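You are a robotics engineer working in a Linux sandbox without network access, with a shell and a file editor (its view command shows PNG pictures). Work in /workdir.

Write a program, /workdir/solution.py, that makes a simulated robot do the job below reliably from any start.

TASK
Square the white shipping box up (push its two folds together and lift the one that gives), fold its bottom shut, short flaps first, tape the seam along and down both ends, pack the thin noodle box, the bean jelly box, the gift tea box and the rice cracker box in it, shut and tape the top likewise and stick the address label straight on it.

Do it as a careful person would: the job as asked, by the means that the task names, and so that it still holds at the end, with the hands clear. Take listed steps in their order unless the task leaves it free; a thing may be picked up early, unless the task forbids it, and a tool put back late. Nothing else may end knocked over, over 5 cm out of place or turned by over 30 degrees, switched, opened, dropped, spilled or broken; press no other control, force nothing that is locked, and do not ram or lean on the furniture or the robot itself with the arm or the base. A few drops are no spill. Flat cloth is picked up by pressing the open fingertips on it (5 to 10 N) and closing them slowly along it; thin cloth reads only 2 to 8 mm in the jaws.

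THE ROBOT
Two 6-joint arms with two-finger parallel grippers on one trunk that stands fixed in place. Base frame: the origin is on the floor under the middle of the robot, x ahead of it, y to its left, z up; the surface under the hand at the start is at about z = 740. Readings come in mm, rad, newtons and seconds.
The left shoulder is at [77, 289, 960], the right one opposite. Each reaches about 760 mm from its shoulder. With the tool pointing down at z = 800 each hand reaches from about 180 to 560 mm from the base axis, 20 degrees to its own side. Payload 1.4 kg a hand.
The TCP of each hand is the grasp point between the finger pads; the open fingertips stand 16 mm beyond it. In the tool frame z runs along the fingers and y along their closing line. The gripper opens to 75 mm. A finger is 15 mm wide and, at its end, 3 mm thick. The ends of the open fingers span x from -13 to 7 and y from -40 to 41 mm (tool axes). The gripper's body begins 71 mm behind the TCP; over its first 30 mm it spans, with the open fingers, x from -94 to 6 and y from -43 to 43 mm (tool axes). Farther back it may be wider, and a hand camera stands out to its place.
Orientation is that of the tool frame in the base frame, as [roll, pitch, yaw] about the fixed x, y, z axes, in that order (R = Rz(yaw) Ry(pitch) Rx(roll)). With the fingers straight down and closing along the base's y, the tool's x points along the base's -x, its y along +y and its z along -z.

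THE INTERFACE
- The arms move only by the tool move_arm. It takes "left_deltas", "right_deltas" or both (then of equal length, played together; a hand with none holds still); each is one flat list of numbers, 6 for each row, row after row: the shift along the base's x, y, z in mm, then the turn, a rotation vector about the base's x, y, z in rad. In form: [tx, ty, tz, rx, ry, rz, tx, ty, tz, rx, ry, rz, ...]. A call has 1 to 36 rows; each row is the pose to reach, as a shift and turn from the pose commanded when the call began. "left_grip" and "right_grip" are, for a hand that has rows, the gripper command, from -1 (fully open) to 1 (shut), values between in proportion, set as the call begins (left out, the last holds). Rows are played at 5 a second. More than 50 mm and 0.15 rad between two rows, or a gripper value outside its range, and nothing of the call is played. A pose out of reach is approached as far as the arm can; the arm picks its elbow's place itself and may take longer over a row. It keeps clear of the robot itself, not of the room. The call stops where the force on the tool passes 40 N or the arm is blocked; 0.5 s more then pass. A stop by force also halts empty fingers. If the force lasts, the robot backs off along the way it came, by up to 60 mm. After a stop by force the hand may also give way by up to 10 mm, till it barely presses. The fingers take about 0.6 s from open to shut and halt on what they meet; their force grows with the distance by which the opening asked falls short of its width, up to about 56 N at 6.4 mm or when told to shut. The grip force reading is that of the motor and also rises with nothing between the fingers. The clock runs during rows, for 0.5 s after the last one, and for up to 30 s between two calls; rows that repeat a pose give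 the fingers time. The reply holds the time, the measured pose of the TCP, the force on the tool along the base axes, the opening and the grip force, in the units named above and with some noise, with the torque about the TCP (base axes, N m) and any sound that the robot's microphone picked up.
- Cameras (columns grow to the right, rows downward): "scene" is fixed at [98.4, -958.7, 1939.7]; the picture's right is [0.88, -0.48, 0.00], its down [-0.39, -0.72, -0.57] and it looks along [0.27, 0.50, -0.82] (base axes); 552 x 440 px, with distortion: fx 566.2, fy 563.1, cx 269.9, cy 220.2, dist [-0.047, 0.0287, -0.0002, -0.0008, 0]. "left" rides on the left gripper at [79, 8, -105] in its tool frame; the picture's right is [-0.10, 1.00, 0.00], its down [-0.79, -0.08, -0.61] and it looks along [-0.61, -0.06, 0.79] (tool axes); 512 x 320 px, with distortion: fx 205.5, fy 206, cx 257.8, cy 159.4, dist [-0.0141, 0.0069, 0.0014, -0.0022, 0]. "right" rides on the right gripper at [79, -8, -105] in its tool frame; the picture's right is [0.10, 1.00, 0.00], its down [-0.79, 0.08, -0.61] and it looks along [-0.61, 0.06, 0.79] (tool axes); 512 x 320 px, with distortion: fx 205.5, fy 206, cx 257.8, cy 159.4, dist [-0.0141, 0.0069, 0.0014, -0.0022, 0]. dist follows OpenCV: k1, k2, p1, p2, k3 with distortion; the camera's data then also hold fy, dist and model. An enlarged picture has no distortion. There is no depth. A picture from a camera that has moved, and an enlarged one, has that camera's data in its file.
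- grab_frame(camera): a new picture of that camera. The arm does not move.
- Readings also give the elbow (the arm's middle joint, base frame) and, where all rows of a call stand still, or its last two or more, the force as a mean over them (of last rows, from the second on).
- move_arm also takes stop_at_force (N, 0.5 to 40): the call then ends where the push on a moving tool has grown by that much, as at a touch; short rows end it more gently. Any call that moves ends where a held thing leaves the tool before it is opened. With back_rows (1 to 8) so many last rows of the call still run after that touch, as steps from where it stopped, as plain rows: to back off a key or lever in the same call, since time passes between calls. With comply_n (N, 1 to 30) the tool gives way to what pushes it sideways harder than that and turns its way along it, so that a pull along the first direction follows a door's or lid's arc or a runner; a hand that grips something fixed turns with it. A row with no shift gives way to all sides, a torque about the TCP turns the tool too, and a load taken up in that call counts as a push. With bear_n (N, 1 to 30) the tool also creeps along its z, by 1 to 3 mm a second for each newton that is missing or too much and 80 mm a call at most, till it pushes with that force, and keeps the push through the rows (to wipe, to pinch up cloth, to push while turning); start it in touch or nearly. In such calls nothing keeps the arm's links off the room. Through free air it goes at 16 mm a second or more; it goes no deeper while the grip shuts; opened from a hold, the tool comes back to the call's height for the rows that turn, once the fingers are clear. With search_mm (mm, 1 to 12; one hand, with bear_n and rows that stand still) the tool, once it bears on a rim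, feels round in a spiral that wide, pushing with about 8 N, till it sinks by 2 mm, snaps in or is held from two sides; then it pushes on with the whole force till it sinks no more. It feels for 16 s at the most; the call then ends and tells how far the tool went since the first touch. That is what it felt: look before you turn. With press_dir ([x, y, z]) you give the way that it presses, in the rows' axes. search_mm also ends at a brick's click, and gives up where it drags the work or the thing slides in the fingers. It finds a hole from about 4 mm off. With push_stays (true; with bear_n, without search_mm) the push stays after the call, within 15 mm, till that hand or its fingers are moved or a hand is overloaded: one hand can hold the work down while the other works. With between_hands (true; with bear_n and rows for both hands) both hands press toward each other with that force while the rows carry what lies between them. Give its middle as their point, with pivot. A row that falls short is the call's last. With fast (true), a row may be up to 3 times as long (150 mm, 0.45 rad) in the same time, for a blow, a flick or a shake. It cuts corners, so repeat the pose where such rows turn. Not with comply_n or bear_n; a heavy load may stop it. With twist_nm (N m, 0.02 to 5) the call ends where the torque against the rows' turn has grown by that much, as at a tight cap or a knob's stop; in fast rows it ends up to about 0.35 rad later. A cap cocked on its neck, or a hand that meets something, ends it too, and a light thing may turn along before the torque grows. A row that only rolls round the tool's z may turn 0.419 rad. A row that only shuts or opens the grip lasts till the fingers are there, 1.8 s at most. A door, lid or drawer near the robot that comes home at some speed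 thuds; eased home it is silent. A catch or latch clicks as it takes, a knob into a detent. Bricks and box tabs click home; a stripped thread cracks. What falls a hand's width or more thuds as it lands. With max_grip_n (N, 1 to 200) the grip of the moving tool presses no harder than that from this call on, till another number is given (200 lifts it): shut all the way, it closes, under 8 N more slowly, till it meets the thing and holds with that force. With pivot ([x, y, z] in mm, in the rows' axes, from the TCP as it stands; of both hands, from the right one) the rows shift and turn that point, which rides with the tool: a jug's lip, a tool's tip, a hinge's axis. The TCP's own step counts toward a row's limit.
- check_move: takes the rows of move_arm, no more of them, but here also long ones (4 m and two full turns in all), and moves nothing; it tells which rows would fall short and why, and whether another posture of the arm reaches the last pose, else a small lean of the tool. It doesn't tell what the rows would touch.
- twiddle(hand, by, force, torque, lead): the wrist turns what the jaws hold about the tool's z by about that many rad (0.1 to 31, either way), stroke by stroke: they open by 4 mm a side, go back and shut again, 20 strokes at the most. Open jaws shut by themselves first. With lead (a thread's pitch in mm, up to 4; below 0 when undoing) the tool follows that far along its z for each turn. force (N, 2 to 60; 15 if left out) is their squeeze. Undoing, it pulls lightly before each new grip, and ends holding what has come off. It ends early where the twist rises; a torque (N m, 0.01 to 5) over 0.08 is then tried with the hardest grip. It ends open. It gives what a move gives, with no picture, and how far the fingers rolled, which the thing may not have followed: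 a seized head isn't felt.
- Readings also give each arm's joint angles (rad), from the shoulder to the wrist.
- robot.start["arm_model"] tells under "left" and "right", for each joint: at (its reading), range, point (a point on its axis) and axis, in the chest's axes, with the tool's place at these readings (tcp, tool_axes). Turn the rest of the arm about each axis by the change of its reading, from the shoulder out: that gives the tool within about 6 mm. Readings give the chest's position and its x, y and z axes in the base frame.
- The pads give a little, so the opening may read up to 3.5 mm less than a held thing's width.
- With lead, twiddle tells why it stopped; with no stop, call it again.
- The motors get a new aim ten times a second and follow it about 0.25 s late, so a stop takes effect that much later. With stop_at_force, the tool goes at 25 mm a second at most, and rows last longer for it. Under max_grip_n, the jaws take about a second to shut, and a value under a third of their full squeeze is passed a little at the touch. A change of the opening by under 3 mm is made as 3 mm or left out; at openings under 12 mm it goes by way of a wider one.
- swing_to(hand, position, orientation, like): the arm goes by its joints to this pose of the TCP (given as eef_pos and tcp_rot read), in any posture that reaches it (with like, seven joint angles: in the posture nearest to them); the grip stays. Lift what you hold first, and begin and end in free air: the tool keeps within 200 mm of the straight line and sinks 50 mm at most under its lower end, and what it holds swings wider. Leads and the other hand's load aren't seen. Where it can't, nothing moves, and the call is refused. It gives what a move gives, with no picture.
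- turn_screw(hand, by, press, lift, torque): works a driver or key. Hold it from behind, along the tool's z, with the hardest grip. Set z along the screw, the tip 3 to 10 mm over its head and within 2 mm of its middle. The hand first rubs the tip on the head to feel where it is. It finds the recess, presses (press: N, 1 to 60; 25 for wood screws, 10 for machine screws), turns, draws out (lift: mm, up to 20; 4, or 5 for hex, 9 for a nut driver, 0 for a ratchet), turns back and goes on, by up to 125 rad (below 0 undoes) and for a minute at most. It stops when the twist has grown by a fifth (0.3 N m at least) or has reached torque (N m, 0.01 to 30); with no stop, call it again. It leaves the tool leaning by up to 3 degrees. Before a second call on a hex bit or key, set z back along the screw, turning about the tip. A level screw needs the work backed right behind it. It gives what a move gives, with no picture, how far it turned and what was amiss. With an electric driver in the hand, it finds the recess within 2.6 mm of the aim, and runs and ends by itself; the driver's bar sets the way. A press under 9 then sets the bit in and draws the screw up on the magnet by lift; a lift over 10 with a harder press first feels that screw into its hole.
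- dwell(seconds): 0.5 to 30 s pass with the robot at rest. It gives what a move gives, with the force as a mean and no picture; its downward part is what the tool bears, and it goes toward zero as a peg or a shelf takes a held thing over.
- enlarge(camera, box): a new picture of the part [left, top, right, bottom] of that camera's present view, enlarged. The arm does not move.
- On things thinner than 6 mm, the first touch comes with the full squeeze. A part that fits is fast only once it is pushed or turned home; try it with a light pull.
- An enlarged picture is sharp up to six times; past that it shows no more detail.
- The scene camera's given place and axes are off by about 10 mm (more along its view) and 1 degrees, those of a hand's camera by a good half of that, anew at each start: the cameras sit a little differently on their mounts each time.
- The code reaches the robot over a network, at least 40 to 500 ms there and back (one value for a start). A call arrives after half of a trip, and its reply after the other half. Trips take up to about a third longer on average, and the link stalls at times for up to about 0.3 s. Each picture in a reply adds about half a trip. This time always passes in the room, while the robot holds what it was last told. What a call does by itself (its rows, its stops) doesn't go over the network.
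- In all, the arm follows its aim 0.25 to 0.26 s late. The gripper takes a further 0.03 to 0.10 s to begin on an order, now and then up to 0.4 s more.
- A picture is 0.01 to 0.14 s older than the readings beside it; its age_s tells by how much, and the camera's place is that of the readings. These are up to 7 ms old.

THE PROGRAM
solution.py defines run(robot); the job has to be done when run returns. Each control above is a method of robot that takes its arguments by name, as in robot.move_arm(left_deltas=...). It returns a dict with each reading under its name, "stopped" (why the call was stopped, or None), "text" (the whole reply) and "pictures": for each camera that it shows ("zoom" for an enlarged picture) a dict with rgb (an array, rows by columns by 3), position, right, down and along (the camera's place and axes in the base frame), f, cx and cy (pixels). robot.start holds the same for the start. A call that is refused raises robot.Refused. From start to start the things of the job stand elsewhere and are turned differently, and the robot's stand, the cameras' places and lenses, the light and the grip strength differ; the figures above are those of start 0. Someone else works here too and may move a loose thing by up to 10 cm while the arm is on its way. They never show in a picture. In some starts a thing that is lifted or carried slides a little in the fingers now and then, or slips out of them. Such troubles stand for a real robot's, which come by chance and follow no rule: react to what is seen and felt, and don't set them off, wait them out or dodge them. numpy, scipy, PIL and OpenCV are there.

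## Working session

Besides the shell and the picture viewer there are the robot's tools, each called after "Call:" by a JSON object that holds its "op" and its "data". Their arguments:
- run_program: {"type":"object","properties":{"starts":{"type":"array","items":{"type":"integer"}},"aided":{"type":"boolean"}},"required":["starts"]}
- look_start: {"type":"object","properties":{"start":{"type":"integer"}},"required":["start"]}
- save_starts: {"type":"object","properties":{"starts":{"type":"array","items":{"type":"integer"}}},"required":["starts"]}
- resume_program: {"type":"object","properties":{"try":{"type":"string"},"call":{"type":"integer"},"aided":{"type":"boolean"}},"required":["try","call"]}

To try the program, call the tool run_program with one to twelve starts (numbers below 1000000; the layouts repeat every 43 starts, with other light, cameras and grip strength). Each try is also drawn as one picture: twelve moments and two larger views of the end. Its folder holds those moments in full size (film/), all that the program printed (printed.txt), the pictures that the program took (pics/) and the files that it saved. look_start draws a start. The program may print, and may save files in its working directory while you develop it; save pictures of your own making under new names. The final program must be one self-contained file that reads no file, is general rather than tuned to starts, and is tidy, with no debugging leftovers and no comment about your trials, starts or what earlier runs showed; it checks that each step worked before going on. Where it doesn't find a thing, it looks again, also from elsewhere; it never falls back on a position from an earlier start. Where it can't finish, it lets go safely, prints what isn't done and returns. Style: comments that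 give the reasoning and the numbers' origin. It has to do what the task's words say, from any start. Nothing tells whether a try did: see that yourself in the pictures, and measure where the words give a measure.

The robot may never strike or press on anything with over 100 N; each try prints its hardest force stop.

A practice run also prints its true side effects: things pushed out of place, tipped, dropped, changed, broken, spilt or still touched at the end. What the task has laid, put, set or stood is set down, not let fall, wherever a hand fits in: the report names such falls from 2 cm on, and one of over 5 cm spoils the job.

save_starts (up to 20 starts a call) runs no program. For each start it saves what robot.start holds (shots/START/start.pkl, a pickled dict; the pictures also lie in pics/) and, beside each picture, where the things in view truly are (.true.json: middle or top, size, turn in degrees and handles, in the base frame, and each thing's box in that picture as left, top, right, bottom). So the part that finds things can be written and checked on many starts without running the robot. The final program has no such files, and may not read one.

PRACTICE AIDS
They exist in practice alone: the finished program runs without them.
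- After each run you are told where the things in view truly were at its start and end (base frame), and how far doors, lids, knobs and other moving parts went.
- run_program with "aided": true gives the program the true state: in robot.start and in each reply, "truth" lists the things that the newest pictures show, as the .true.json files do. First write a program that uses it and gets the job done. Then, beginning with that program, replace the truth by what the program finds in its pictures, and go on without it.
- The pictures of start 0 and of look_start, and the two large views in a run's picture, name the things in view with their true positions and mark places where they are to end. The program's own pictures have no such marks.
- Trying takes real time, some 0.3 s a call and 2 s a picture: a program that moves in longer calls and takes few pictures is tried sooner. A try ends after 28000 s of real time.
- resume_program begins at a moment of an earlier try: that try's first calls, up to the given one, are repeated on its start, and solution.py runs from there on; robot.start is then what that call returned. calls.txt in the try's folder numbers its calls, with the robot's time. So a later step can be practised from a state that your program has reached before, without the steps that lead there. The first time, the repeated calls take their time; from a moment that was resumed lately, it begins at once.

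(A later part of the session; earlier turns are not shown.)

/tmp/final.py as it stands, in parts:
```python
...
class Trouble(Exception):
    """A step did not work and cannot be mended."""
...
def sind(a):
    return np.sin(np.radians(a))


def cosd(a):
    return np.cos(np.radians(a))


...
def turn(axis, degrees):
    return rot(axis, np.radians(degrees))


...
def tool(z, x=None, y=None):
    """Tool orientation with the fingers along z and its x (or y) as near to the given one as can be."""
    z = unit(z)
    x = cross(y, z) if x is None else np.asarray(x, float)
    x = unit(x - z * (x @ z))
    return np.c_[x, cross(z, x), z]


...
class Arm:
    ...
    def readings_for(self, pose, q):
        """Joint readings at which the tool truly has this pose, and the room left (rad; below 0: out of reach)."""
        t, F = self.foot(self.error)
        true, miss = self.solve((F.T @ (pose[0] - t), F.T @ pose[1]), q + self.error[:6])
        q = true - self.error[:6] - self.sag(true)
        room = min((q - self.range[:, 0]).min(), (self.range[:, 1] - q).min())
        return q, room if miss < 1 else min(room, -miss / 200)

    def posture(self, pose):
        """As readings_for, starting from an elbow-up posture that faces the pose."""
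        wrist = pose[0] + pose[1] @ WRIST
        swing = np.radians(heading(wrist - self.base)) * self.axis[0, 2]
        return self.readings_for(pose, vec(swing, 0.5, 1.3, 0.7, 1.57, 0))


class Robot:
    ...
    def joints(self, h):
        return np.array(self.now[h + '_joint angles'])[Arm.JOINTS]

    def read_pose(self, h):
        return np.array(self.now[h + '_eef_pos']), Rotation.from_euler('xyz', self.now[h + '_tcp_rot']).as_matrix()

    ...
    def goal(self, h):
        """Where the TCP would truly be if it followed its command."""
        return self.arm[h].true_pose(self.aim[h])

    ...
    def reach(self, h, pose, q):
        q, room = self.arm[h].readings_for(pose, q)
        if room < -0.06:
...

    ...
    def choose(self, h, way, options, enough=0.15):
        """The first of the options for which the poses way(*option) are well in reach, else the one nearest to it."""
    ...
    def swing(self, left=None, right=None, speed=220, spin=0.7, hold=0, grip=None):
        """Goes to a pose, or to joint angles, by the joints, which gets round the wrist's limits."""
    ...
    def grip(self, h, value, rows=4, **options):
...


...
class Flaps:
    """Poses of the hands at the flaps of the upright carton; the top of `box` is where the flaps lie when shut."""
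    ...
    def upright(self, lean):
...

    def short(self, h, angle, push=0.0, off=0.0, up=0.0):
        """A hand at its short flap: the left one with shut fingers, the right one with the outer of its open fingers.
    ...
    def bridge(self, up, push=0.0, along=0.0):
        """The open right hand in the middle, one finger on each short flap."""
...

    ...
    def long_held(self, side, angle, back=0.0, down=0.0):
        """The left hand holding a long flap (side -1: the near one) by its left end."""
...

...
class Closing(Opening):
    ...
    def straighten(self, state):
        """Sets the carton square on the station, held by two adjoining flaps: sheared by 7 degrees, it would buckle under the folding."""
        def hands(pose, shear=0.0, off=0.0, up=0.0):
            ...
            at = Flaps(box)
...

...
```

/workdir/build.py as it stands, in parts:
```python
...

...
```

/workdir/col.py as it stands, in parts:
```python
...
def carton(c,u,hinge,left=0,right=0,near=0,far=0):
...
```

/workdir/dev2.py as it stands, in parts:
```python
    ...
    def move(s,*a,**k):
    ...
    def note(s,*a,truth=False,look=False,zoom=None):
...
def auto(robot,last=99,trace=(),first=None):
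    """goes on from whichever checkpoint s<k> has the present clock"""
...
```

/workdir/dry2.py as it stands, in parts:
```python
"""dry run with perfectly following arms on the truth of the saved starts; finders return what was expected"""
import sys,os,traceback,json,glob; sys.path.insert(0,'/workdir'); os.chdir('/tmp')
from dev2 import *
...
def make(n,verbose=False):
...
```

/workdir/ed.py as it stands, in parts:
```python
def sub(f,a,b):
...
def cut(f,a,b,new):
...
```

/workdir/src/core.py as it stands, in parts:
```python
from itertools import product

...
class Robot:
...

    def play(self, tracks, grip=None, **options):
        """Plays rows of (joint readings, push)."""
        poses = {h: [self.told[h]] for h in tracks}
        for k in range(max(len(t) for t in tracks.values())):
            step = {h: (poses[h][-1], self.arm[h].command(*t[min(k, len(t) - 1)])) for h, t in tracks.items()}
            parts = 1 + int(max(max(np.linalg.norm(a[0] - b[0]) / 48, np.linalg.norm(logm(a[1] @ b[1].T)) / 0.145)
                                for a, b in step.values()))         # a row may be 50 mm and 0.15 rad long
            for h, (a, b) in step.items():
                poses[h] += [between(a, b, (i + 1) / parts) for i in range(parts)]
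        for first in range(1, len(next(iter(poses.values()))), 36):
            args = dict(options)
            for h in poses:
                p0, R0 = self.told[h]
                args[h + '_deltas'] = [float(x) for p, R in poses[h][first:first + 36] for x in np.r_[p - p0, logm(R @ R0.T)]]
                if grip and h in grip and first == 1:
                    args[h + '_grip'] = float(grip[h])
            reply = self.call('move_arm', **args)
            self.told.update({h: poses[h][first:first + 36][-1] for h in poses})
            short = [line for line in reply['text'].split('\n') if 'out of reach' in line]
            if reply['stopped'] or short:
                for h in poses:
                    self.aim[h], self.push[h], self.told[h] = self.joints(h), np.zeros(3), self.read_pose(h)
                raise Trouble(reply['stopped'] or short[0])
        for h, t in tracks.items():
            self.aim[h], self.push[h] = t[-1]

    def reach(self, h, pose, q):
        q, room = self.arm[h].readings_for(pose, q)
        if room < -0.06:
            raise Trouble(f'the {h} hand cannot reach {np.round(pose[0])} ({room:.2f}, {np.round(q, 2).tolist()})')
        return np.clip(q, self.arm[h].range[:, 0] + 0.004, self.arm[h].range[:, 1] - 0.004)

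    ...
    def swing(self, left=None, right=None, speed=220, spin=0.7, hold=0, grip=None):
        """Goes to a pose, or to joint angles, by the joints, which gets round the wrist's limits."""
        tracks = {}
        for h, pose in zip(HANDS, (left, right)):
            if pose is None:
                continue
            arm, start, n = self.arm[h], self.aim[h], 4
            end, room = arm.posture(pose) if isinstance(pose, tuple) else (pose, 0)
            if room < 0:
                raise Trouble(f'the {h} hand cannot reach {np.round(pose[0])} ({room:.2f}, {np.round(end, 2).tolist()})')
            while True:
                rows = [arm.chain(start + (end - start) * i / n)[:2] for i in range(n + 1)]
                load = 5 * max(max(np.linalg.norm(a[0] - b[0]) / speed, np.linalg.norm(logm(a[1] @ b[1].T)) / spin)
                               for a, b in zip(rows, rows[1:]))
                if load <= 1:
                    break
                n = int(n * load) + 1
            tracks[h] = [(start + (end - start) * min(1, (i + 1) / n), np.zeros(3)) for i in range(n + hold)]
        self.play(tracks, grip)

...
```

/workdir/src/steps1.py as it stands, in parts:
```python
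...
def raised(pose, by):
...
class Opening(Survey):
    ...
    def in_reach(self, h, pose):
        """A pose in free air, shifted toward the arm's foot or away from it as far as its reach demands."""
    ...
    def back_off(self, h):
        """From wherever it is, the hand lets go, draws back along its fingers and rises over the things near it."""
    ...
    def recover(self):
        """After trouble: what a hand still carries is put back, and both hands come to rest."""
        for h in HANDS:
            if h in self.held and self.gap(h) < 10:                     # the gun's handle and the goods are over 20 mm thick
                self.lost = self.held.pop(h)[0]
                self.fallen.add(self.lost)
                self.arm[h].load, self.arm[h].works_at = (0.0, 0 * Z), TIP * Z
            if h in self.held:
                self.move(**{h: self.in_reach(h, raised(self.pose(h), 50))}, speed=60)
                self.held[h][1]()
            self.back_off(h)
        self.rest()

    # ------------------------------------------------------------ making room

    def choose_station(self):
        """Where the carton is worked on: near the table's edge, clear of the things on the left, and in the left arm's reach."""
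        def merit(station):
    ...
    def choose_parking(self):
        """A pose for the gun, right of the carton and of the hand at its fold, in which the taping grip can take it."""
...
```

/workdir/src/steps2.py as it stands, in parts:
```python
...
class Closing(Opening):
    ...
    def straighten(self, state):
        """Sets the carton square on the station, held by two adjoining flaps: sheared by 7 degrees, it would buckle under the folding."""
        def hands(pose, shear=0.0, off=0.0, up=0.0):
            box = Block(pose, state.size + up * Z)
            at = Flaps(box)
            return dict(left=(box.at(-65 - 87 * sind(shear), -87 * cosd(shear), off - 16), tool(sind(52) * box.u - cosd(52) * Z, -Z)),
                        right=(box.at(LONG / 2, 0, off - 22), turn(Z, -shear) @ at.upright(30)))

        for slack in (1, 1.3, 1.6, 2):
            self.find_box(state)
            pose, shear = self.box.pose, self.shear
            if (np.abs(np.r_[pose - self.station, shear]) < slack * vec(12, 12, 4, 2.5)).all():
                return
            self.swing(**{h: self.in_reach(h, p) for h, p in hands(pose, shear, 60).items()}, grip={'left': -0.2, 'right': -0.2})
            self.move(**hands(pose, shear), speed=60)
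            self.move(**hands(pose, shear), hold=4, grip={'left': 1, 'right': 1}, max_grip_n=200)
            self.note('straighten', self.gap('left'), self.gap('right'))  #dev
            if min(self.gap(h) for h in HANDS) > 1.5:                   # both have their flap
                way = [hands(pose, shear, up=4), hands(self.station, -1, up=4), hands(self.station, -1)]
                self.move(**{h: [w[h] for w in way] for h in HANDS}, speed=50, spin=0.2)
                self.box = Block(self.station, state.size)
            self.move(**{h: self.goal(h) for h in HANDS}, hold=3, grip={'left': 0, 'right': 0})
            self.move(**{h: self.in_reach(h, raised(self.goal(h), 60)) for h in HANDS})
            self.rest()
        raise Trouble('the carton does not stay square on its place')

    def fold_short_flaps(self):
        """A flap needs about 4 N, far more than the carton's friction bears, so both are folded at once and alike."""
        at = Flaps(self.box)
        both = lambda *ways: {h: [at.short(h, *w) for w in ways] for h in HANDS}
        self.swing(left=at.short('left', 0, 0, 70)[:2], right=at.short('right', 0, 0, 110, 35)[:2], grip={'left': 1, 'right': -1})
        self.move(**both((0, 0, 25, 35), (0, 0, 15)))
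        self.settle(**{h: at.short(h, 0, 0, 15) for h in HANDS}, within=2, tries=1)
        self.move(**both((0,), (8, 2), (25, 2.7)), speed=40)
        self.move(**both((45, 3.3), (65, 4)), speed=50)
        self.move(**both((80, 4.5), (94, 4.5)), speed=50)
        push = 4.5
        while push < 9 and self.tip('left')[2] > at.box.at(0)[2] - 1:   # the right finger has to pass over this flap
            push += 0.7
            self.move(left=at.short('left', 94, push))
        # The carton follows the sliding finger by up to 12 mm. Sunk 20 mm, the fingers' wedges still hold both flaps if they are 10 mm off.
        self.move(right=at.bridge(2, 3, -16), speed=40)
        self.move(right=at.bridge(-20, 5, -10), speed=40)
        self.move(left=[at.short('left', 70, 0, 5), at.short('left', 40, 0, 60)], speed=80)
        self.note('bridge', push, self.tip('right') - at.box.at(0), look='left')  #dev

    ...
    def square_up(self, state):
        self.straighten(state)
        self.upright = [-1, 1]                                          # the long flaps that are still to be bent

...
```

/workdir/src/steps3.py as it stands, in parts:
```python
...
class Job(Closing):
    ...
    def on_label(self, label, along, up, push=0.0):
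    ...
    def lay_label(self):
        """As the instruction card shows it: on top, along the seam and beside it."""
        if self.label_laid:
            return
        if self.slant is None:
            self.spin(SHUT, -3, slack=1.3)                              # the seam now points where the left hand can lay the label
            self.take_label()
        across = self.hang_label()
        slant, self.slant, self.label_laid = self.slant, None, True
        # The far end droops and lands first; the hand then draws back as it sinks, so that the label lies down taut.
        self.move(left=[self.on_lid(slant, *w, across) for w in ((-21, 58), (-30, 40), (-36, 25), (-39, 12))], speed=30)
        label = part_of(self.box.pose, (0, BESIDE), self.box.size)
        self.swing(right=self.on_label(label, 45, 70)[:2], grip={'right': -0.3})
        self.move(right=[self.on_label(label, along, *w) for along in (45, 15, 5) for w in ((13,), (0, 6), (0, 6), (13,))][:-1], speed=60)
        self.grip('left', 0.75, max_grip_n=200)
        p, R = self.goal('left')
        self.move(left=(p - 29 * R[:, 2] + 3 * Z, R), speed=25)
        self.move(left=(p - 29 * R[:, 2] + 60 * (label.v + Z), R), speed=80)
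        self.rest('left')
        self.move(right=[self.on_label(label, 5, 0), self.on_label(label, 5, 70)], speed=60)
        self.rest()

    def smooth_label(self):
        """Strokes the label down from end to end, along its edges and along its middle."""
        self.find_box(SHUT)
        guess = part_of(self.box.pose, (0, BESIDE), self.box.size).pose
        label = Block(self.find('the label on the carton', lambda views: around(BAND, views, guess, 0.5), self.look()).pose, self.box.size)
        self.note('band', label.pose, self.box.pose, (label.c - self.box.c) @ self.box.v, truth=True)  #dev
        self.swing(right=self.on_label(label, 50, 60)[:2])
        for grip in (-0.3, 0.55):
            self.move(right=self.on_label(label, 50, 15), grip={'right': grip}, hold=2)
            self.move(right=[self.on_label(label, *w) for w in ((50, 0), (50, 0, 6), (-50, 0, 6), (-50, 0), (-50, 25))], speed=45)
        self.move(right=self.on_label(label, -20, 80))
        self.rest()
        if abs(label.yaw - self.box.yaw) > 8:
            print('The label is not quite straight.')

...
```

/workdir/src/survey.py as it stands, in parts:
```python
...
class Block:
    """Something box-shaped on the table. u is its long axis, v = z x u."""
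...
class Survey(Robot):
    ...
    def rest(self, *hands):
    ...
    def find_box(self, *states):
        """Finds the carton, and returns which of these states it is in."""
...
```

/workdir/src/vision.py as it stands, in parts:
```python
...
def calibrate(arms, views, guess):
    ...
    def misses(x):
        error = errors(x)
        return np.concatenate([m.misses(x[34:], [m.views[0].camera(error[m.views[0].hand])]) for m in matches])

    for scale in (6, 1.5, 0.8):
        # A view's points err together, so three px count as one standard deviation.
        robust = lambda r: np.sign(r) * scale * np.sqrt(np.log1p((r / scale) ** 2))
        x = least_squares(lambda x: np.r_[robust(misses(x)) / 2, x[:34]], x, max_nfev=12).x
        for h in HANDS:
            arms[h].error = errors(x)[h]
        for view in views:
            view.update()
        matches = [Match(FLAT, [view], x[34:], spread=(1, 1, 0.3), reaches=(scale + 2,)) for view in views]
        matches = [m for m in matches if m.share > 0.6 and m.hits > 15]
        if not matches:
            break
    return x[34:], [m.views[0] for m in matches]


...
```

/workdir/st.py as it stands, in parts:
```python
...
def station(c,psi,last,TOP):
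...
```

```bash
cd /workdir && cat ed.py && cat > /tmp/e1.py <<'EOF'
import sys; sys.path.insert(0,'/workdir')
from ed import *
sub('core',"""                for h in poses:
                    self.aim[h], self.push[h], self.told[h] = self.joints(h), np.zeros(3), self.read_pose(h)
                raise Trouble""","""                self.start_afresh(*(HANDS if reply['stopped'] else poses))
                raise Trouble""")
sub('core',"""    def play(self, tracks""","""    def start_afresh(self, *hands):
        \"\"\"A stop makes the measured pose the commanded one, also for the hand that stood still.\"\"\"
        for h in hands:
            self.aim[h], self.push[h], self.told[h] = self.joints(h), np.zeros(3), self.read_pose(h)

    def play(self, tracks""")
sub('core',"""    def reach(self, h, pose, q):
        q, room = self.arm[h].readings_for(pose, q)
        if room < -0.06:""","""    def reach(self, h, pose, q=None):
        \"\"\"Joint readings for a pose, near q if given. A joint may fall 0.06 rad short of what is asked.\"\"\"
        q, room = self.arm[h].posture(pose) if q is None else self.arm[h].readings_for(pose, q)
        if room < -0.06:""")
cut('core',"            end, room = arm.posture(pose) if","            while True:","            end = self.reach(h, pose) if isinstance(pose, tuple) else pose\n")
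sub('steps1',"""        for h in HANDS:
            if h in self.held and self.gap(h) < 10: ""","""        for h in HANDS:
            if h in self.held:
                self.grip(h, 1, 8)                                      # gently shut jaws take a second to show that they are empty
            if h in self.held and self.gap(h) < 10: """)
sub('steps1',"""            self.back_off(h)
        self.rest()
""","""            self.back_off(h)
        self.rest()
        astray = [h for h in HANDS if np.linalg.norm(self.read_pose(h)[0] - self.told[h][0]) > 15]
        if astray:                                                      # in free air a hand is never that far off its command
            self.start_afresh(*astray)
            self.rest()
""")
cut('steps2',"        # The carton follows the sliding finger","        self.move(left=[at.short('left', 70","""        # The empty carton follows the sliding finger by about 9 mm, the packed one stays. Sunk 20 mm, the fingers' wedges
        # still hold both flaps if they are 10 mm off the middle; each further try aims a little differently.
        middle = (-9 if self.goods else 0) + next(self.aims)
        self.move(right=at.bridge(2, 3, middle - 4), speed=40)
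        self.move(right=at.bridge(-20, 5, middle), speed=40)
""")
sub('steps2',"""        self.upright = [-1, 1] ""","""        self.aims = cycle((0, 5, -5))
        self.upright = [-1, 1] """)
sub('core',"from itertools import product","from itertools import cycle, product")
cut('steps2',"        def hands(pose, shear=0.0","            self.move(**{h: self.goal(h) for h in HANDS}, hold=3","""        def gripping(h, lean, pose, shear, off=0.0, up=0.0):
            box = Block(pose, state.size + up * Z)
            if h == 'left':
                return box.at(-65 - 87 * sind(shear), -87 * cosd(shear), off - 16), tool(sind(lean) * box.u - cosd(lean) * Z, -Z)
            return box.at(LONG / 2, 0, off - 22), turn(Z, -shear) @ Flaps(box).upright(lean)

        def way(h, lean):
            here, there = (self.box.pose, self.shear), (self.station, -1)
            return [gripping(h, lean, *w) for w in ((*here, 60), here, (*here, 0, 4), (*there, 0, 4), there)]

        for slack in (1, 1.3, 1.6, 2):
            self.find_box(state)
            if (np.abs(np.r_[self.box.pose - self.station, self.shear]) < slack * vec(12, 12, 4, 2.5)).all():
                return
            ways = {h: way(h, *self.choose(h, lambda lean: way(h, lean)[1:], [(lean,) for lean in leans], 0.05))
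                    for h, leans in (('left', (52, 60, 42, 32, 68)), ('right', (30, 20, 10, 40)))}
            self.swing(**{h: self.in_reach(h, w[0]) for h, w in ways.items()}, grip={'left': -0.2, 'right': -0.2})
            self.move(**{h: w[1] for h, w in ways.items()}, speed=60)
            self.move(**{h: w[1] for h, w in ways.items()}, hold=4, grip={'left': 1, 'right': 1}, max_grip_n=200)
            self.note('straighten', self.gap('left'), self.gap('right'))  #dev
            if min(self.gap(h) for h in HANDS) > 1.5:                   # both have their flap
                self.move(**{h: w[2:] for h, w in ways.items()}, speed=50, spin=0.2)
                self.box = Block(self.station, state.size)
""")
sub('steps3','"""Strokes the label down from end to end, along its edges and along its middle."""','"""Dabs the label down from end to end, along its edges and along its middle; a stroke would drag the carton."""')
cut('steps3',"        for grip in (-0.3, 0.55):","        self.rest()\n        if abs(label.yaw","""        for grip, places in ((-0.55, range(48, -49, -24)), (0.5, range(-48, 49, 24))):
            self.move(right=self.on_label(label, places[0], 15), grip={'right': grip}, hold=2)
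            self.move(right=[self.on_label(label, along, *w) for along in places for w in ((10,), (0,), (0, 6), (0, 6), (0,), (10,))], speed=60)
        self.move(right=self.on_label(label, 48, 80))
        self.note('band', truth=True)  #dev
""")
EOF
python3 /tmp/e1.py && cat > /tmp/t.py <<'EOF'
import sys; sys.path.insert(0,'/workdir')
from dry2 import *
for n in (8,5):
  for yaw in (-135,-120,-105,-75,-60,-45):
    out=[]
    for dx,dy,sh in ((0,0,0),(50,0,10),(0,-50,-10),(-40,40,10),(40,-40,-12)):
        b=make(n); b.choose_station(); b.gun=b.parking=b.choose_parking(); b.box=Block((*(b.station[:2]+[dx,dy]),yaw),STANDING.size)
        def fb(s,*st): s.shear=sh if abs(s.box.yaw+90)>1 else 0
        type(b).find_box=fb
        try: b.straighten(STANDING); out.append('ok'+str({k.split(' ',1)[1]:v for k,v in b.tight.items() if 'box' not in k} or ''))
        except Trouble as e: out.append(str(e)[4:9]+str(e)[-48:])
    print(n,b.station,yaw,out)
EOF
python3 /tmp/t.py
```

```text
def sub(f,a,b):
    f='/workdir/'+(f if '.' in f else f'src/{f}.py'); s=open(f).read(); assert a in s,(f,a); open(f,'w').write(s.replace(a,b))
def cut(f,a,b,new):
    f='/workdir/'+(f if '.' in f else f'src/{f}.py'); s=open(f).read(); i=s.index(a); j=s.index(b,i) if b else len(s); open(f,'w').write(s[:i]+new+s[j:])
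8 [ 400. -275.  -90.] -135 ['left 8.] (-0.16, [0.7, 0.96, 0.36, 1.7, 0.36, -1.52])', 'left ] (-0.23, [0.61, 0.97, 0.36, 1.76, 0.36, -1.62])', 'left .] (-0.11, [0.77, 0.96, 0.36, 1.61, 0.37, -1.4])', 'left .] (-0.14, [0.71, 0.23, 1.3, 1.67, 0.84, -1.67])', 'left .] (-0.15, [0.71, 0.96, 0.36, 1.68, 0.36, -1.5])']
8 [ 400. -275.  -90.] -120 ['ok', 'left .] (-0.07, [0.68, 1.1, 0.36, 1.15, 0.41, -1.05])', "ok{'l j3': 0.0}", 'ok', 'left 1.] (-0.07, [0.8, 1.1, 0.36, 0.96, 0.47, -0.83])']
8 [ 400. -275.  -90.] -105 ['ok', 'ok', 'ok', 'ok', 'ok']
8 [ 400. -275.  -90.] -75 ['ok', 'ok', 'ok', 'ok', 'ok']
8 [ 400. -275.  -90.] -60 ['ok', 'ok', "ok{'r ARM': 56}", 'ok', 'ok']
8 [ 400. -275.  -90.] -45 ["ok{'r ARM': 29}", "ok{'r ARM': 44}", "ok{'r ARM': 3, 'l j3': 0.0}", "ok{'r ARM': 48}", "ok{'l j3': 0.0, 'r ARM': 31}"]
5 [ 400. -255.  -90.] -135 ['left ] (-0.17, [0.68, 0.97, 0.36, 1.69, 0.36, -1.52])', 'left ] (-0.24, [0.59, 0.97, 0.36, 1.75, 0.36, -1.62])', 'left .] (-0.12, [0.75, 0.96, 0.36, 1.6, 0.36, -1.41])', 'left .] (-0.11, [0.76, 0.16, 1.34, 1.65, 1.01, -1.6])', 'left .] (-0.16, [0.69, 0.97, 0.36, 1.68, 0.36, -1.5])']
5 [ 400. -255.  -90.] -120 ['ok', "ok{'l j3': 0.0}", 'ok', 'ok', 'left ] (-0.06, [0.78, 1.12, 0.36, 0.97, 0.46, -0.86])']
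5 [ 400. -255.  -90.] -105 ['ok', 'ok', 'ok', 'ok', 'ok']
5 [ 400. -255.  -90.] -75 ['ok', 'ok', 'ok', 'ok', 'ok']
5 [ 400. -255.  -90.] -60 ['ok', 'ok', 'ok', 'ok', 'ok']
5 [ 400. -255.  -90.] -45 ["ok{'r ARM': 32}", "ok{'r ARM': 44}", "ok{'r ARM': 16}", "ok{'r ARM': 59}", "ok{'r ARM': 40}"]
```

```bash
cd /workdir && cat > /tmp/e2.py <<'EOF'
import sys; sys.path.insert(0,'/workdir')
from ed import *
cut('steps2',"        def way(h, lean):\n            here","        raise Trouble('the carton does not stay square","""        def way(h, shear):
            here, there = (self.box.pose, self.shear), (self.station, shear)
            leaning = lambda lean: [gripping(h, lean, *w) for w in ((*here, 60), here, (*here, 0, 4), (*there, 0, 4), there)]
            leans = (52, 60, 42, 32, 68) if h == 'left' else (30, 20, 10, 40)
            return leaning(*self.choose(h, lambda lean: leaning(lean)[1:], [(lean,) for lean in leans], 0.05))

        for slack in (1, 1.2, 1.4, 1.7, 2):
            self.find_box(state)
            miss = np.abs(np.r_[self.box.pose - self.station, self.shear])
            if (miss < slack * vec(12, 12, 4, 2.5)).all():
                return
            ways = {h: way(h, -1) for h in HANDS}
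            if miss[2] > 20 or self.room('left', ways['left'][1:]) < -0.03:         # the right hand alone brings it near first
                ways = {'right': way('right', self.shear)}
            self.swing(**{h: self.in_reach(h, w[0]) for h, w in ways.items()}, grip={h: -0.2 for h in ways})
            self.move(**{h: w[1] for h, w in ways.items()}, speed=60)
            self.move(**{h: w[1] for h, w in ways.items()}, hold=4, grip={h: 1 for h in ways}, max_grip_n=200)
            self.note('straighten', *map(self.gap, ways))  #dev
            if min(map(self.gap, ways)) > 1.5:                          # each has its flap
                self.move(**{h: w[2:] for h, w in ways.items()}, speed=50, spin=0.2)
                self.box = Block(self.station, state.size)
            self.move(**{h: self.goal(h) for h in ways}, hold=3, grip={h: 0 for h in ways})
            self.move(**{h: self.in_reach(h, raised(self.goal(h), 60)) for h in ways})
            self.rest()
""")
EOF
python3 /tmp/e2.py && python3 /tmp/t.py && python3 dry2.py 0 8 19 && python3 build.py && wc -l solution.py && cp solution.py /tmp/built.py && cat > solution.py <<'EOF'
import sys; sys.path.insert(0,'/workdir')
from dev2 import *
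def run(robot): auto(robot)
EOF
```

```text
8 [ 400. -275.  -90.] -135 ['ok', 'ok', 'ok', 'ok', 'ok']
8 [ 400. -275.  -90.] -120 ['ok', 'ok', 'ok', 'ok', 'ok']
8 [ 400. -275.  -90.] -105 ['ok', 'ok', 'ok', 'ok', 'ok']
8 [ 400. -275.  -90.] -75 ['ok', 'ok', 'ok', 'ok', 'ok']
8 [ 400. -275.  -90.] -60 ['ok', 'ok', 'ok', 'ok', 'ok']
8 [ 400. -275.  -90.] -45 ['ok', 'ok', 'ok', 'ok', 'ok']
5 [ 400. -255.  -90.] -135 ['ok', 'ok', 'ok', 'ok', 'ok']
5 [ 400. -255.  -90.] -120 ['ok', 'ok', 'ok', 'ok', 'ok']
5 [ 400. -255.  -90.] -105 ['ok', 'ok', 'ok', 'ok', 'ok']
5 [ 400. -255.  -90.] -75 ['ok', 'ok', 'ok', 'ok', 'ok']
5 [ 400. -255.  -90.] -60 ['ok', 'ok', 'ok', 'ok', 'ok']
5 [ 400. -255.  -90.] -45 ['ok', 'ok', 'ok', 'ok', 'ok']
0 ok 1180 [ 400. -255.  -90.] [ 270.4 -714.5    0. ] 2hn pn pj pt hc pc   (8s)
8 ok 1182 [ 400. -275.  -90.] [ 248.3 -724.7   -3. ] 2hn pn pj pt hc pc  lay_label:291 r ARM 60; lay_label:292 r ARM 56; lay_label:295 l ARM 52; lay_label:296 l ARM 58 (8s)
19 ok 1260 [ 400. -235.  -90.] [ 312.6 -690.1    6. ] 2hn pn ht pt hc pc dj 1hj pj   (8s)
1984 solution.py
```

```bash
cd /workdir && cp solution.py wrap.py && cp /tmp/built.py solution.py && python3 -c "import solution" && grep -c "" solution.py
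```

```text
1984
```

Call:
{"op": "run_program", "data": {"starts": [0,6], "aided": true}}

```text
start 0: the program ran to its end; ended at 606 s after 292 calls; force stops 0; side effects: none; picture: runs/077_start0/film.png
truly, at the start (base frame, mm): white shipping box middle [407.0, -203.0, 742.0], turned -99.0 degrees; thin noodle box middle [559.0, 148.0, 754.0], turned -15.0 degrees; white shipping box inside top [363.0, -196.0, 828.0], turned -99.0 degrees; bean jelly box middle [393.0, -26.0, 755.0], turned -8.0 degrees; gift tea box middle [407.0, 55.0, 760.0], turned -1.0 degrees; rice cracker box middle [396.0, 154.0, 760.0], turned -90.0 degrees; address label middle [597.0, -10.0, 815.0], turned -67.0 degrees; white shipping box left bottom flap middle [324.0, -154.0, 749.0], turned to 0.0 degrees (shut 90.0, open 0.0); white shipping box front bottom flap middle [315.0, -188.0, 742.0], turned to 0.0 degrees (shut 90.0, open 0.0); white shipping box left wall middle [413.0, -168.0, 749.0], turned to 2.0 degrees (shut 90.0, open 0.0); white shipping box back bottom flap middle [287.0, -355.0, 752.0], turned to 0.0 degrees (shut 90.0, open 0.0); white shipping box back wall middle [380.0, -371.0, 752.0], turned to 178.0 degrees (shut 90.0, open 0.0); white shipping box left top flap middle [502.0, -183.0, 749.0], turned to 0.0 degrees (shut 90.0, open 0.0); white shipping box front top flap middle [500.0, -218.0, 742.0], turned to 0.0 degrees (shut 90.0, open 0.0); white shipping box right bottom flap middle [285.0, -391.0, 745.0], turned to -0.0 degrees (shut 90.0, open 0.0); white shipping box right wall middle [374.0, -405.0, 745.0], turned to 2.0 degrees (shut 90.0, open 0.0)
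truly, at the end (base frame, mm): white shipping box middle [322.0, -242.0, 876.0], turned -89.0 degrees; thin noodle box middle [559.0, 148.0, 754.0], turned -15.0 degrees; white shipping box inside top [409.0, -240.0, 921.0], turned -89.0 degrees; bean jelly box middle [393.0, -26.0, 755.0], turned -8.0 degrees; gift tea box middle [407.0, 55.0, 760.0], turned -1.0 degrees; rice cracker box middle [396.0, 154.0, 760.0], turned -90.0 degrees; address label middle [597.0, -10.0, 815.0], turned -67.0 degrees; white shipping box right wall middle [411.0, -362.0, 876.0], turned to 89.8 degrees (shut 90.0, open 0.0); white shipping box right bottom flap middle [410.0, -319.0, 926.0], turned to 86.0 degrees (shut 90.0, open 0.0); blue tape gun middle [302.0, -702.0, 769.0], turned 4.0 degrees; white shipping box front bottom flap middle [344.0, -241.0, 964.0], turned to 31.2 degrees (shut 90.0, open 0.0); white shipping box right top flap middle [411.0, -362.0, 787.0], turned to -0.0 degrees (shut 90.0, open 0.0); white shipping box back bottom flap middle [471.0, -239.0, 963.0], turned to 34.4 degrees (shut 90.0, open 0.0); white shipping box back wall middle [496.0, -239.0, 876.0], turned to 90.2 degrees (shut 90.0, open 0.0); white shipping box front top flap middle [322.0, -242.0, 783.0], turned to 0.1 degrees (shut 90.0, open 0.0); white shipping box left bottom flap middle [407.0, -162.0, 927.0], turned to 85.5 degrees (shut 90.0, open 0.0)
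truly, parts that move: white shipping box left bottom flap turns from 90 (shut) to 0 (open) degrees: 0 at the start, 0 to 98.1 on the way, 85.5 at the end; white shipping box front bottom flap turns from 90 (shut) to 0 (open) degrees: 0 at the start, 0 to 74.3 on the way, 31.2 at the end; white shipping box left wall turns from 90 (shut) to 0 (open) degrees: 2 at the start, 2 to 135 on the way, 89.8 at the end; white shipping box back bottom flap turns from 90 (shut) to 0 (open) degrees: 0 at the start, -0.4 to 73.1 on the way, 34.4 at the end; white shipping box back wall turns from 90 (shut) to 0 (open) degrees: 178 at the start, 45 to 178 on the way, 90.2 at the end; white shipping box left top flap turns from 90 (shut) to 0 (open) degrees: 0 at the start, 0 to 3.6 on the way, 1.3 at the end; white shipping box front top flap turns from 90 (shut) to 0 (open) degrees: 0 at the start, -0.2 to 0.5 on the way, 0.1 at the end; white shipping box right bottom flap turns from 90 (shut) to 0 (open) degrees: -0 at the start, -0.3 to 105.1 on the way, 86 at the end
Trouble with folding the bottom shut: left hand out of reach, approached as far as the arm can: row 1 (row 1: the arm can't take that pose from this posture; short by 0.0 mm and 0.052 rad)
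Trouble with folding the bottom shut: the long flaps do not fold over the short ones
Trouble with folding the bottom shut: the long flaps do not fold over the short ones
Trouble with folding the bottom shut: the long flaps do not fold over the short ones
Not done: folding the bottom shut, taping the bottom, turning the box over, packing, setting it straight again, folding the top shut, taping the top, laying the label on, smoothing it down, putting the tape gun back.

start 6: the program ran to its end; ended at 1767 s after 717 calls; force stops 0; side effects: none; picture: runs/077_start6/film.png
truly, at the start (base frame, mm): white shipping box middle [429.0, -125.0, 742.0], turned -85.0 degrees; thin noodle box middle [547.0, 296.0, 754.0], turned -35.0 degrees; white shipping box inside top [385.0, -130.0, 828.0], turned -85.0 degrees; bean jelly box middle [497.0, 115.0, 755.0], turned -96.0 degrees; gift tea box middle [378.0, 176.0, 760.0], turned -133.0 degrees; rice cracker box middle [403.0, 304.0, 760.0], turned -33.0 degrees; address label middle [593.0, 104.0, 815.0], turned -96.0 degrees; white shipping box left bottom flap middle [337.0, -99.0, 749.0], turned to 0.0 degrees (shut 90.0, open 0.0); white shipping box front bottom flap middle [336.0, -134.0, 742.0], turned to 0.0 degrees (shut 90.0, open 0.0); white shipping box left wall middle [426.0, -90.0, 749.0], turned to 2.0 degrees (shut 90.0, open 0.0); white shipping box back bottom flap middle [352.0, -303.0, 752.0], turned to 0.0 degrees (shut 90.0, open 0.0); white shipping box left top flap middle [516.0, -82.0, 749.0], turned to 0.0 degrees (shut 90.0, open 0.0); white shipping box back wall middle [445.0, -295.0, 752.0], turned to 178.0 degrees (shut 90.0, open 0.0); white shipping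 box front top flap middle [523.0, -117.0, 742.0], turned to 0.0 degrees (shut 90.0, open 0.0); white shipping box right bottom flap middle [359.0, -338.0, 745.0], turned to -0.0 degrees (shut 90.0, open 0.0); white shipping box right wall middle [449.0, -330.0, 745.0], turned to 2.0 degrees (shut 90.0, open 0.0)
truly, at the end (base frame, mm): white shipping box middle [396.0, -321.0, 792.0], turned 176.0 degrees; address label middle [407.0, -191.0, 845.0], turned -94.0 degrees; blue tape gun middle [488.0, -530.0, 769.0], turned -8.0 degrees; white shipping box front top flap middle [399.0, -278.0, 843.0], turned to 90.1 degrees (shut 90.0, open 0.0); white shipping box right top flap middle [323.0, -229.0, 839.0], turned to 89.8 degrees (shut 90.0, open 0.0); white shipping box left top flap middle [480.0, -239.0, 839.0], turned to 89.8 degrees (shut 90.0, open 0.0); white shipping box front bottom flap middle [399.0, -278.0, 742.0], turned to 90.0 degrees (shut 90.0, open 0.0); white shipping box right wall middle [280.0, -226.0, 792.0], turned to 89.9 degrees (shut 90.0, open 0.0); white shipping box back top flap middle [405.0, -191.0, 843.0], turned to 90.1 degrees (shut 90.0, open 0.0); white shipping box left wall middle [523.0, -242.0, 792.0], turned to 89.9 degrees (shut 90.0, open 0.0)
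truly, parts that move: white shipping box left bottom flap turns from 90 (shut) to 0 (open) degrees: 0 at the start, 0 to 98.4 on the way, 89.7 at the end; white shipping box front bottom flap turns from 90 (shut) to 0 (open) degrees: 0 at the start, -0.6 to 90.3 on the way, 90 at the end; white shipping box left wall turns from 90 (shut) to 0 (open) degrees: 2 at the start, 2 to 135 on the way, 89.9 at the end; white shipping box back bottom flap turns from 90 (shut) to 0 (open) degrees: 0 at the start, 0 to 90.3 on the way, 90 at the end; white shipping box left top flap turns from 90 (shut) to 0 (open) degrees: 0 at the start, 0 to 103.9 on the way, 89.8 at the end; white shipping box back wall turns from 90 (shut) to 0 (open) degrees: 178 at the start, 45 to 178 on the way, 90.1 at the end; white shipping box front top flap turns from 90 (shut) to 0 (open) degrees: 0 at the start, 0 to 90.3 on the way, 90.1 at the end; white shipping box right bottom flap turns from 90 (shut) to 0 (open) degrees: -0 at the start, -0.4 to 105.5 on the way, 89.7 at the end
```

```bash
cd /workdir; cp wrap.py solution.py; sed -n 125,175p runs/077_start0/calls.txt | cut -c1-200
```

```text
125 265.6 s move_arm
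126 267.9 s move_arm
127 269.8 s move_arm
128 271.6 s move_arm
129 273.3 s move_arm
130 274.8 s move_arm
131 277.5 s move_arm
132 279.0 s move_arm
133 281.0 s move_arm
134 282.7 s move_arm
135 285.2 s move_arm
136 287.9 s move_arm
137 291.0 s move_arm
138 293.9 s move_arm
139 295.8 s move_arm
140 297.5 s move_arm
141 298.9 s move_arm
142 301.0 s move_arm
143 302.9 s move_arm
144 304.8 s move_arm
145 307.3 s move_arm
146 310.3 s move_arm
147 312.2 s move_arm
148 313.7 s move_arm
149 315.2 s move_arm
150 317.0 s move_arm
151 320.7 s move_arm
152 320.9 s grab_frame
153 321.2 s grab_frame
154 326.6 s move_arm
155 328.5 s move_arm
156 330.2 s move_arm
157 332.1 s move_arm
158 334.0 s move_arm
159 335.3 s move_arm
160 338.9 s move_arm
161 339.1 s grab_frame
162 339.4 s grab_frame
163 344.7 s move_arm
164 346.8 s move_arm
165 348.6 s move_arm
166 350.5 s move_arm
167 352.2 s move_arm
168 353.5 s move_arm
169 357.1 s move_arm
170 357.2 s grab_frame
171 357.6 s grab_frame
172 362.8 s move_arm
173 364.7 s move_arm
174 366.4 s move_arm
175 368.3 s move_arm
```

View /workdir/runs/077_start6/film.png

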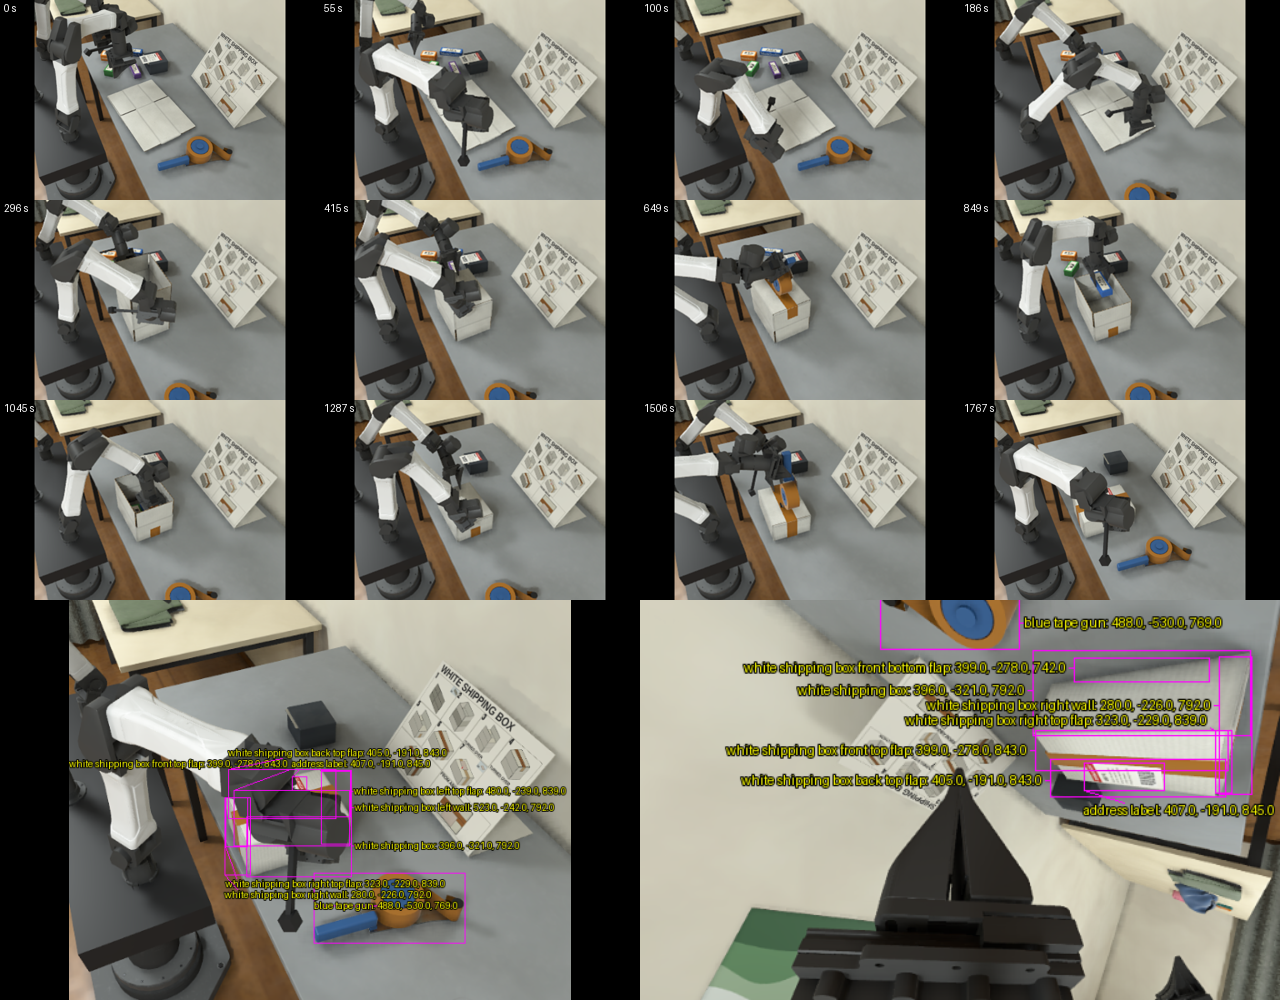

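```bash
cd /workdir && grep -rah "out of reach" runs/0[4-7]*/log.txt runs/0[4-7]*/printed.txt 2>/dev/null | sed 's/.*\(left\|right\) hand out/\1 hand out/' | cut -c1-260 | sort | uniq -c | sort -rn | head -12; cat > /tmp/t.py <<'EOF'
import sys; sys.path.insert(0,'/workdir')
from dry2 import *
b=make(0); print(np.degrees(b.arm['left'].range).T)
for x,y in ((400,-255),(400,-235),(430,-245),(400,-285)):
  for size in (BOTTOM_UP.size,SHUT.size):
    at=Flaps(Block((x,y,-90),size)); q=None; out=[]
    for a,back in ((0,70),(0,0),(35,0),(60,0),(75,0),(42,0),(42,70)):
        p=at.long_held(1,a,back)[:2]
        q,room=b.arm['left'].posture(p) if q is None else b.arm['left'].readings_for(p,q); out.append(f'{np.int32(np.degrees(q[2:])).tolist()}')
    print(x,y,size[2],*out)
EOF
python3 /tmp/t.py
```

```text
      2 right hand out of reach, approached as far as the arm can: row 21 (row 21: the arm would meet the other arm; short by 4.0 mm and 0.017 rad)
      1 left hand out of reach, approached as far as the arm can: row 21 (row 21: the arm would meet the other arm; short by 27.0 mm and 0.017 rad)') <lambda>:245 tape:283 spin:242 turn_by:229 swing:358 play:289
      1 left hand out of reach, approached as far as the arm can: row 20 (row 20: the arm would meet the other arm; short by 33.0 mm and 0.017 rad)') <lambda>:245 tape:283 spin:242 turn_by:229 swing:358 play:289
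      1 left hand out of reach, approached as far as the arm can: row 20 (row 20: the arm would meet the other arm; short by 31.0 mm and 0.017 rad)') <lambda>:245 tape:283 spin:242 turn_by:229 swing:358 play:289
      1 left hand out of reach, approached as far as the arm can: row 20 (row 20: the arm would meet the other arm; short by 19.0 mm and 0.017 rad)') <lambda>:245 tape:283 spin:242 turn_by:229 swing:358 play:289
      1 left hand out of reach, approached as far as the arm can: row 19 (row 19: the arm would meet the other arm; short by 10.0 mm and 0.0 rad)') <lambda>:245 tape:283 spin:242 turn_by:229 swing:358 play:289
      1 left hand out of reach, approached as far as the arm can: row 11 (row 11: the arm would meet the robot's body; short by 22.0 mm and 0.07 rad)") <lambda>:237 tape:223 move:336 play:287
      1 left hand out of reach, approached as far as the arm can: row 10 (row 10: the arm would meet the other arm; short by 4.0 mm and 0.0 rad)') stick_label:207 move:336 play:287
      1 left hand out of reach, approached as far as the arm can: row 1 (row 1: the arm can't take that pose from this posture; short by 0.0 mm and 0.052 rad)
[[-148.   -88.    20.6  -88.     2.  -118. ]
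 [ 173.   118.   175.    88.   178.   118. ]]
400 -255 189.3 [87, -16, 28, -14] [75, -16, 35, -11] [100, -36, 44, -41] [112, -53, 50, -63] [115, -63, 52, -76] [104, -40, 46, -47] [117, -43, 39, -49]
400 -255 104.6 [94, -31, 28, -14] [81, -30, 35, -11] [103, -50, 44, -41] [112, -67, 50, -63] [113, -76, 52, -76] [106, -55, 46, -47] [120, -60, 39, -49]
400 -235 189.3 [90, -16, 26, -16] [80, -17, 33, -12] [104, -37, 42, -42] [116, -54, 48, -63] [119, -65, 50, -76] [108, -41, 44, -48] [120, -43, 37, -50]
400 -235 104.6 [96, -31, 26, -16] [85, -32, 33, -12] [107, -52, 42, -42] [115, -69, 48, -63] [116, -79, 50, -76] [110, -57, 44, -48] [123, -61, 37, -50]
430 -245 189.3 [78, -11, 26, -16] [66, -11, 32, -12] [94, -33, 41, -42] [107, -50, 46, -64] [111, -60, 48, -76] [99, -37, 43, -48] [111, -40, 36, -50]
430 -245 104.6 [85, -26, 26, -16] [73, -25, 32, -12] [98, -47, 41, -42] [107, -64, 46, -64] [108, -73, 48, -76] [101, -52, 43, -48] [114, -56, 36, -50]
400 -285 189.3 [82, -16, 31, -13] [68, -14, 37, -10] [94, -33, 47, -41] [105, -50, 53, -63] [109, -60, 54, -76] [98, -38, 49, -47] [112, -42, 43, -48]
400 -285 104.6 [89, -31, 31, -13] [74, -28, 37, -10] [97, -48, 47, -41] [105, -63, 53, -63] [106, -72, 54, -76] [100, -52, 49, -47] [115, -58, 43, -48]
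```

```bash
cd /workdir && cat > solution.py <<'EOF'
import numpy as np
def run(robot):
    s=robot.start
    print(s['text'][:900])
    r=robot.move_arm(left_deltas=[0.]*24,left_grip=0.0)
    print(r['text'][:900])
    r=robot.move_arm(left_deltas=[0.]*24)
    print(r['text'][:200])
EOF
```

```text
(no output)
```

Call:
{"op": "resume_program", "data": {"try": "077_start0", "call": 147, "aided": true}}

```text
start 0: the program ran to its end; ended at 315 s after 2 calls; force stops 0; side effects: none; picture: runs/078_start0/film.png
truly, at the start (base frame, mm): white shipping box middle [407.0, -203.0, 742.0], turned -99.0 degrees; thin noodle box middle [559.0, 148.0, 754.0], turned -15.0 degrees; white shipping box inside top [363.0, -196.0, 828.0], turned -99.0 degrees; bean jelly box middle [393.0, -26.0, 755.0], turned -8.0 degrees; gift tea box middle [407.0, 55.0, 760.0], turned -1.0 degrees; rice cracker box middle [396.0, 154.0, 760.0], turned -90.0 degrees; address label middle [597.0, -10.0, 815.0], turned -67.0 degrees; white shipping box left bottom flap middle [324.0, -154.0, 749.0], turned to 0.0 degrees (shut 90.0, open 0.0); white shipping box front bottom flap middle [315.0, -188.0, 742.0], turned to 0.0 degrees (shut 90.0, open 0.0); white shipping box left wall middle [413.0, -168.0, 749.0], turned to 2.0 degrees (shut 90.0, open 0.0); white shipping box back bottom flap middle [287.0, -355.0, 752.0], turned to 0.0 degrees (shut 90.0, open 0.0); white shipping box back wall middle [380.0, -371.0, 752.0], turned to 178.0 degrees (shut 90.0, open 0.0); white shipping box left top flap middle [502.0, -183.0, 749.0], turned to 0.0 degrees (shut 90.0, open 0.0); white shipping box front top flap middle [500.0, -218.0, 742.0], turned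 to 0.0 degrees (shut 90.0, open 0.0); white shipping box right bottom flap middle [285.0, -391.0, 745.0], turned to -0.0 degrees (shut 90.0, open 0.0); white shipping box right wall middle [374.0, -405.0, 745.0], turned to 2.0 degrees (shut 90.0, open 0.0)
truly, at the end (base frame, mm): white shipping box middle [323.0, -242.0, 876.0], turned -90.0 degrees; thin noodle box middle [559.0, 148.0, 754.0], turned -15.0 degrees; white shipping box inside top [409.0, -242.0, 921.0], turned -90.0 degrees; bean jelly box middle [393.0, -26.0, 755.0], turned -8.0 degrees; gift tea box middle [407.0, 55.0, 760.0], turned -1.0 degrees; rice cracker box middle [396.0, 154.0, 760.0], turned -90.0 degrees; address label middle [597.0, -10.0, 815.0], turned -67.0 degrees; white shipping box left bottom flap middle [409.0, -164.0, 927.0], turned to 85.6 degrees (shut 90.0, open 0.0); white shipping box back bottom flap middle [472.0, -243.0, 963.0], turned to 34.8 degrees (shut 90.0, open 0.0); white shipping box left wall middle [409.0, -120.0, 876.0], turned to 89.8 degrees (shut 90.0, open 0.0); white shipping box front bottom flap middle [345.0, -242.0, 964.0], turned to 31.2 degrees (shut 90.0, open 0.0); white shipping box back wall middle [496.0, -242.0, 876.0], turned to 90.2 degrees (shut 90.0, open 0.0); white shipping box right bottom flap middle [410.0, -321.0, 926.0], turned to 86.0 degrees (shut 90.0, open 0.0); white shipping box left top flap middle [409.0, -121.0, 787.0], turned to 1.3 degrees (shut 90.0, open 0.0); white shipping box back top flap middle [495.0, -242.0, 783.0], turned to 1.4 degrees (shut 90.0, open 0.0); white shipping box right wall middle [410.0, -364.0, 876.0], turned to 89.8 degrees (shut 90.0, open 0.0)
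truly, parts that move: white shipping box left bottom flap turns from 90 (shut) to 0 (open) degrees: 0 at the start, 0 to 98.1 on the way, 85.6 at the end; white shipping box front bottom flap turns from 90 (shut) to 0 (open) degrees: 0 at the start, 0 to 74.3 on the way, 31.2 at the end; white shipping box left wall turns from 90 (shut) to 0 (open) degrees: 2 at the start, 2 to 135 on the way, 89.8 at the end; white shipping box back bottom flap turns from 90 (shut) to 0 (open) degrees: 0 at the start, -0.4 to 73.1 on the way, 34.8 at the end; white shipping box back wall turns from 90 (shut) to 0 (open) degrees: 178 at the start, 45 to 178 on the way, 90.2 at the end; white shipping box left top flap turns from 90 (shut) to 0 (open) degrees: 0 at the start, 0 to 3.6 on the way, 1.3 at the end; white shipping box front top flap turns from 90 (shut) to 0 (open) degrees: 0 at the start, -0.2 to 0.5 on the way, -0.2 at the end; white shipping box right bottom flap turns from 90 (shut) to 0 (open) degrees: -0 at the start, -0.3 to 105.1 on the way, 86 at the end
clock: 312.2
left_eef_pos: [446.9, -146.3, 987.2]
left_tcp_rot: [1.663, 0.773, 0.168]
left_ft_force: [2.8, -3.7, 0.4]
left_ft_torque: [0.03, -0.11, -0.04]
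left_finger_gap: 2.8
left_finger_force: 55.8
left_joint angles: [0.702, 0.576, 0.0, 1.85, -0.764, 0.806, -0.859]
left_elbow: [185.1, 194.1, 1181.1]
right_eef_pos: [349.1, -560.6, 1045.7]
right_tcp_rot: [-2.644, 0.674, -2.072]
right_ft_force: [0.3, 1.8, 0.5]
right_ft_torque: [0.01, 0.01, -0.02]
right_finger_gap: 0.0
right_finger_force: 36.8
right_joint angles: [-0.956, 0.168, 0.0, 1.489, 1.218, 0.792, -1.74]
right_elbow: [97.1, -353.1, 1220.0]
left joints allow a turn about the tool's z of: [1.222, -2.793]
chest position: [0.1, -0.2, 959.8]
chest axes: [[1.0, 0.0, 0.0], [0.0, 1.0, 0.0], [0.0, 0.0, 1.0]]
clock: 313.7
left_eef_pos: [447.2, -146.5, 987.3]
left_tcp_rot: [1.663, 0.773, 0.168]
left_ft_force: [0.5, 1.0, 0.5]
left_mean force: [0.3, -0.13, 0.76]
left_ft_torque: [0.0, 0.0, 0.04]
left_finger_gap: 37.8
left_finger_force: 0.0
left_joint angles: [0.702, 0.578, 0.0, 1.848, -0.763, 0.806, -0.859]
left_elbow: [185.1, 194.1, 1181.1]
left hand out of reach, approached as far as the arm can: row 1 (row 1: the arm can't take that pose from this posture; short by 0.0 mm and 0.052 rad)
right_eef_pos: [349.1, -560.6, 1045.7]
right_tcp_rot: [-2.644, 0.674, -2.072]
right_ft_force: [-0.5, 0.9, -1.0]
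right_mean force: [-0.31, 1.57, -0.98]
right_ft_torque: [-0.01, 0.05, -0.04]
right_finger_gap: 0.0
right_finger_force: 37.4
right_joint angles: [-0.956, 0.169, 0.0, 1.489, 1.218, 0.792, -1.74]
right_elbow: [97.1, -353.1, 1220.0]
left joints allow a turn about the tool's z of: [1.047, -2.793]
chest pos
clock: 315.2
left_eef_pos: [447.2, -146.5, 987.3]
left_tcp_rot: [1.663, 0.773, 0.168]
left_ft_force: [-0.1, 0.8, 0.1]
left_mean force: [0.21, 0.02, 0.15]
left_ft_torque: [0.01, -0.01, -0.02]
left_fing
```

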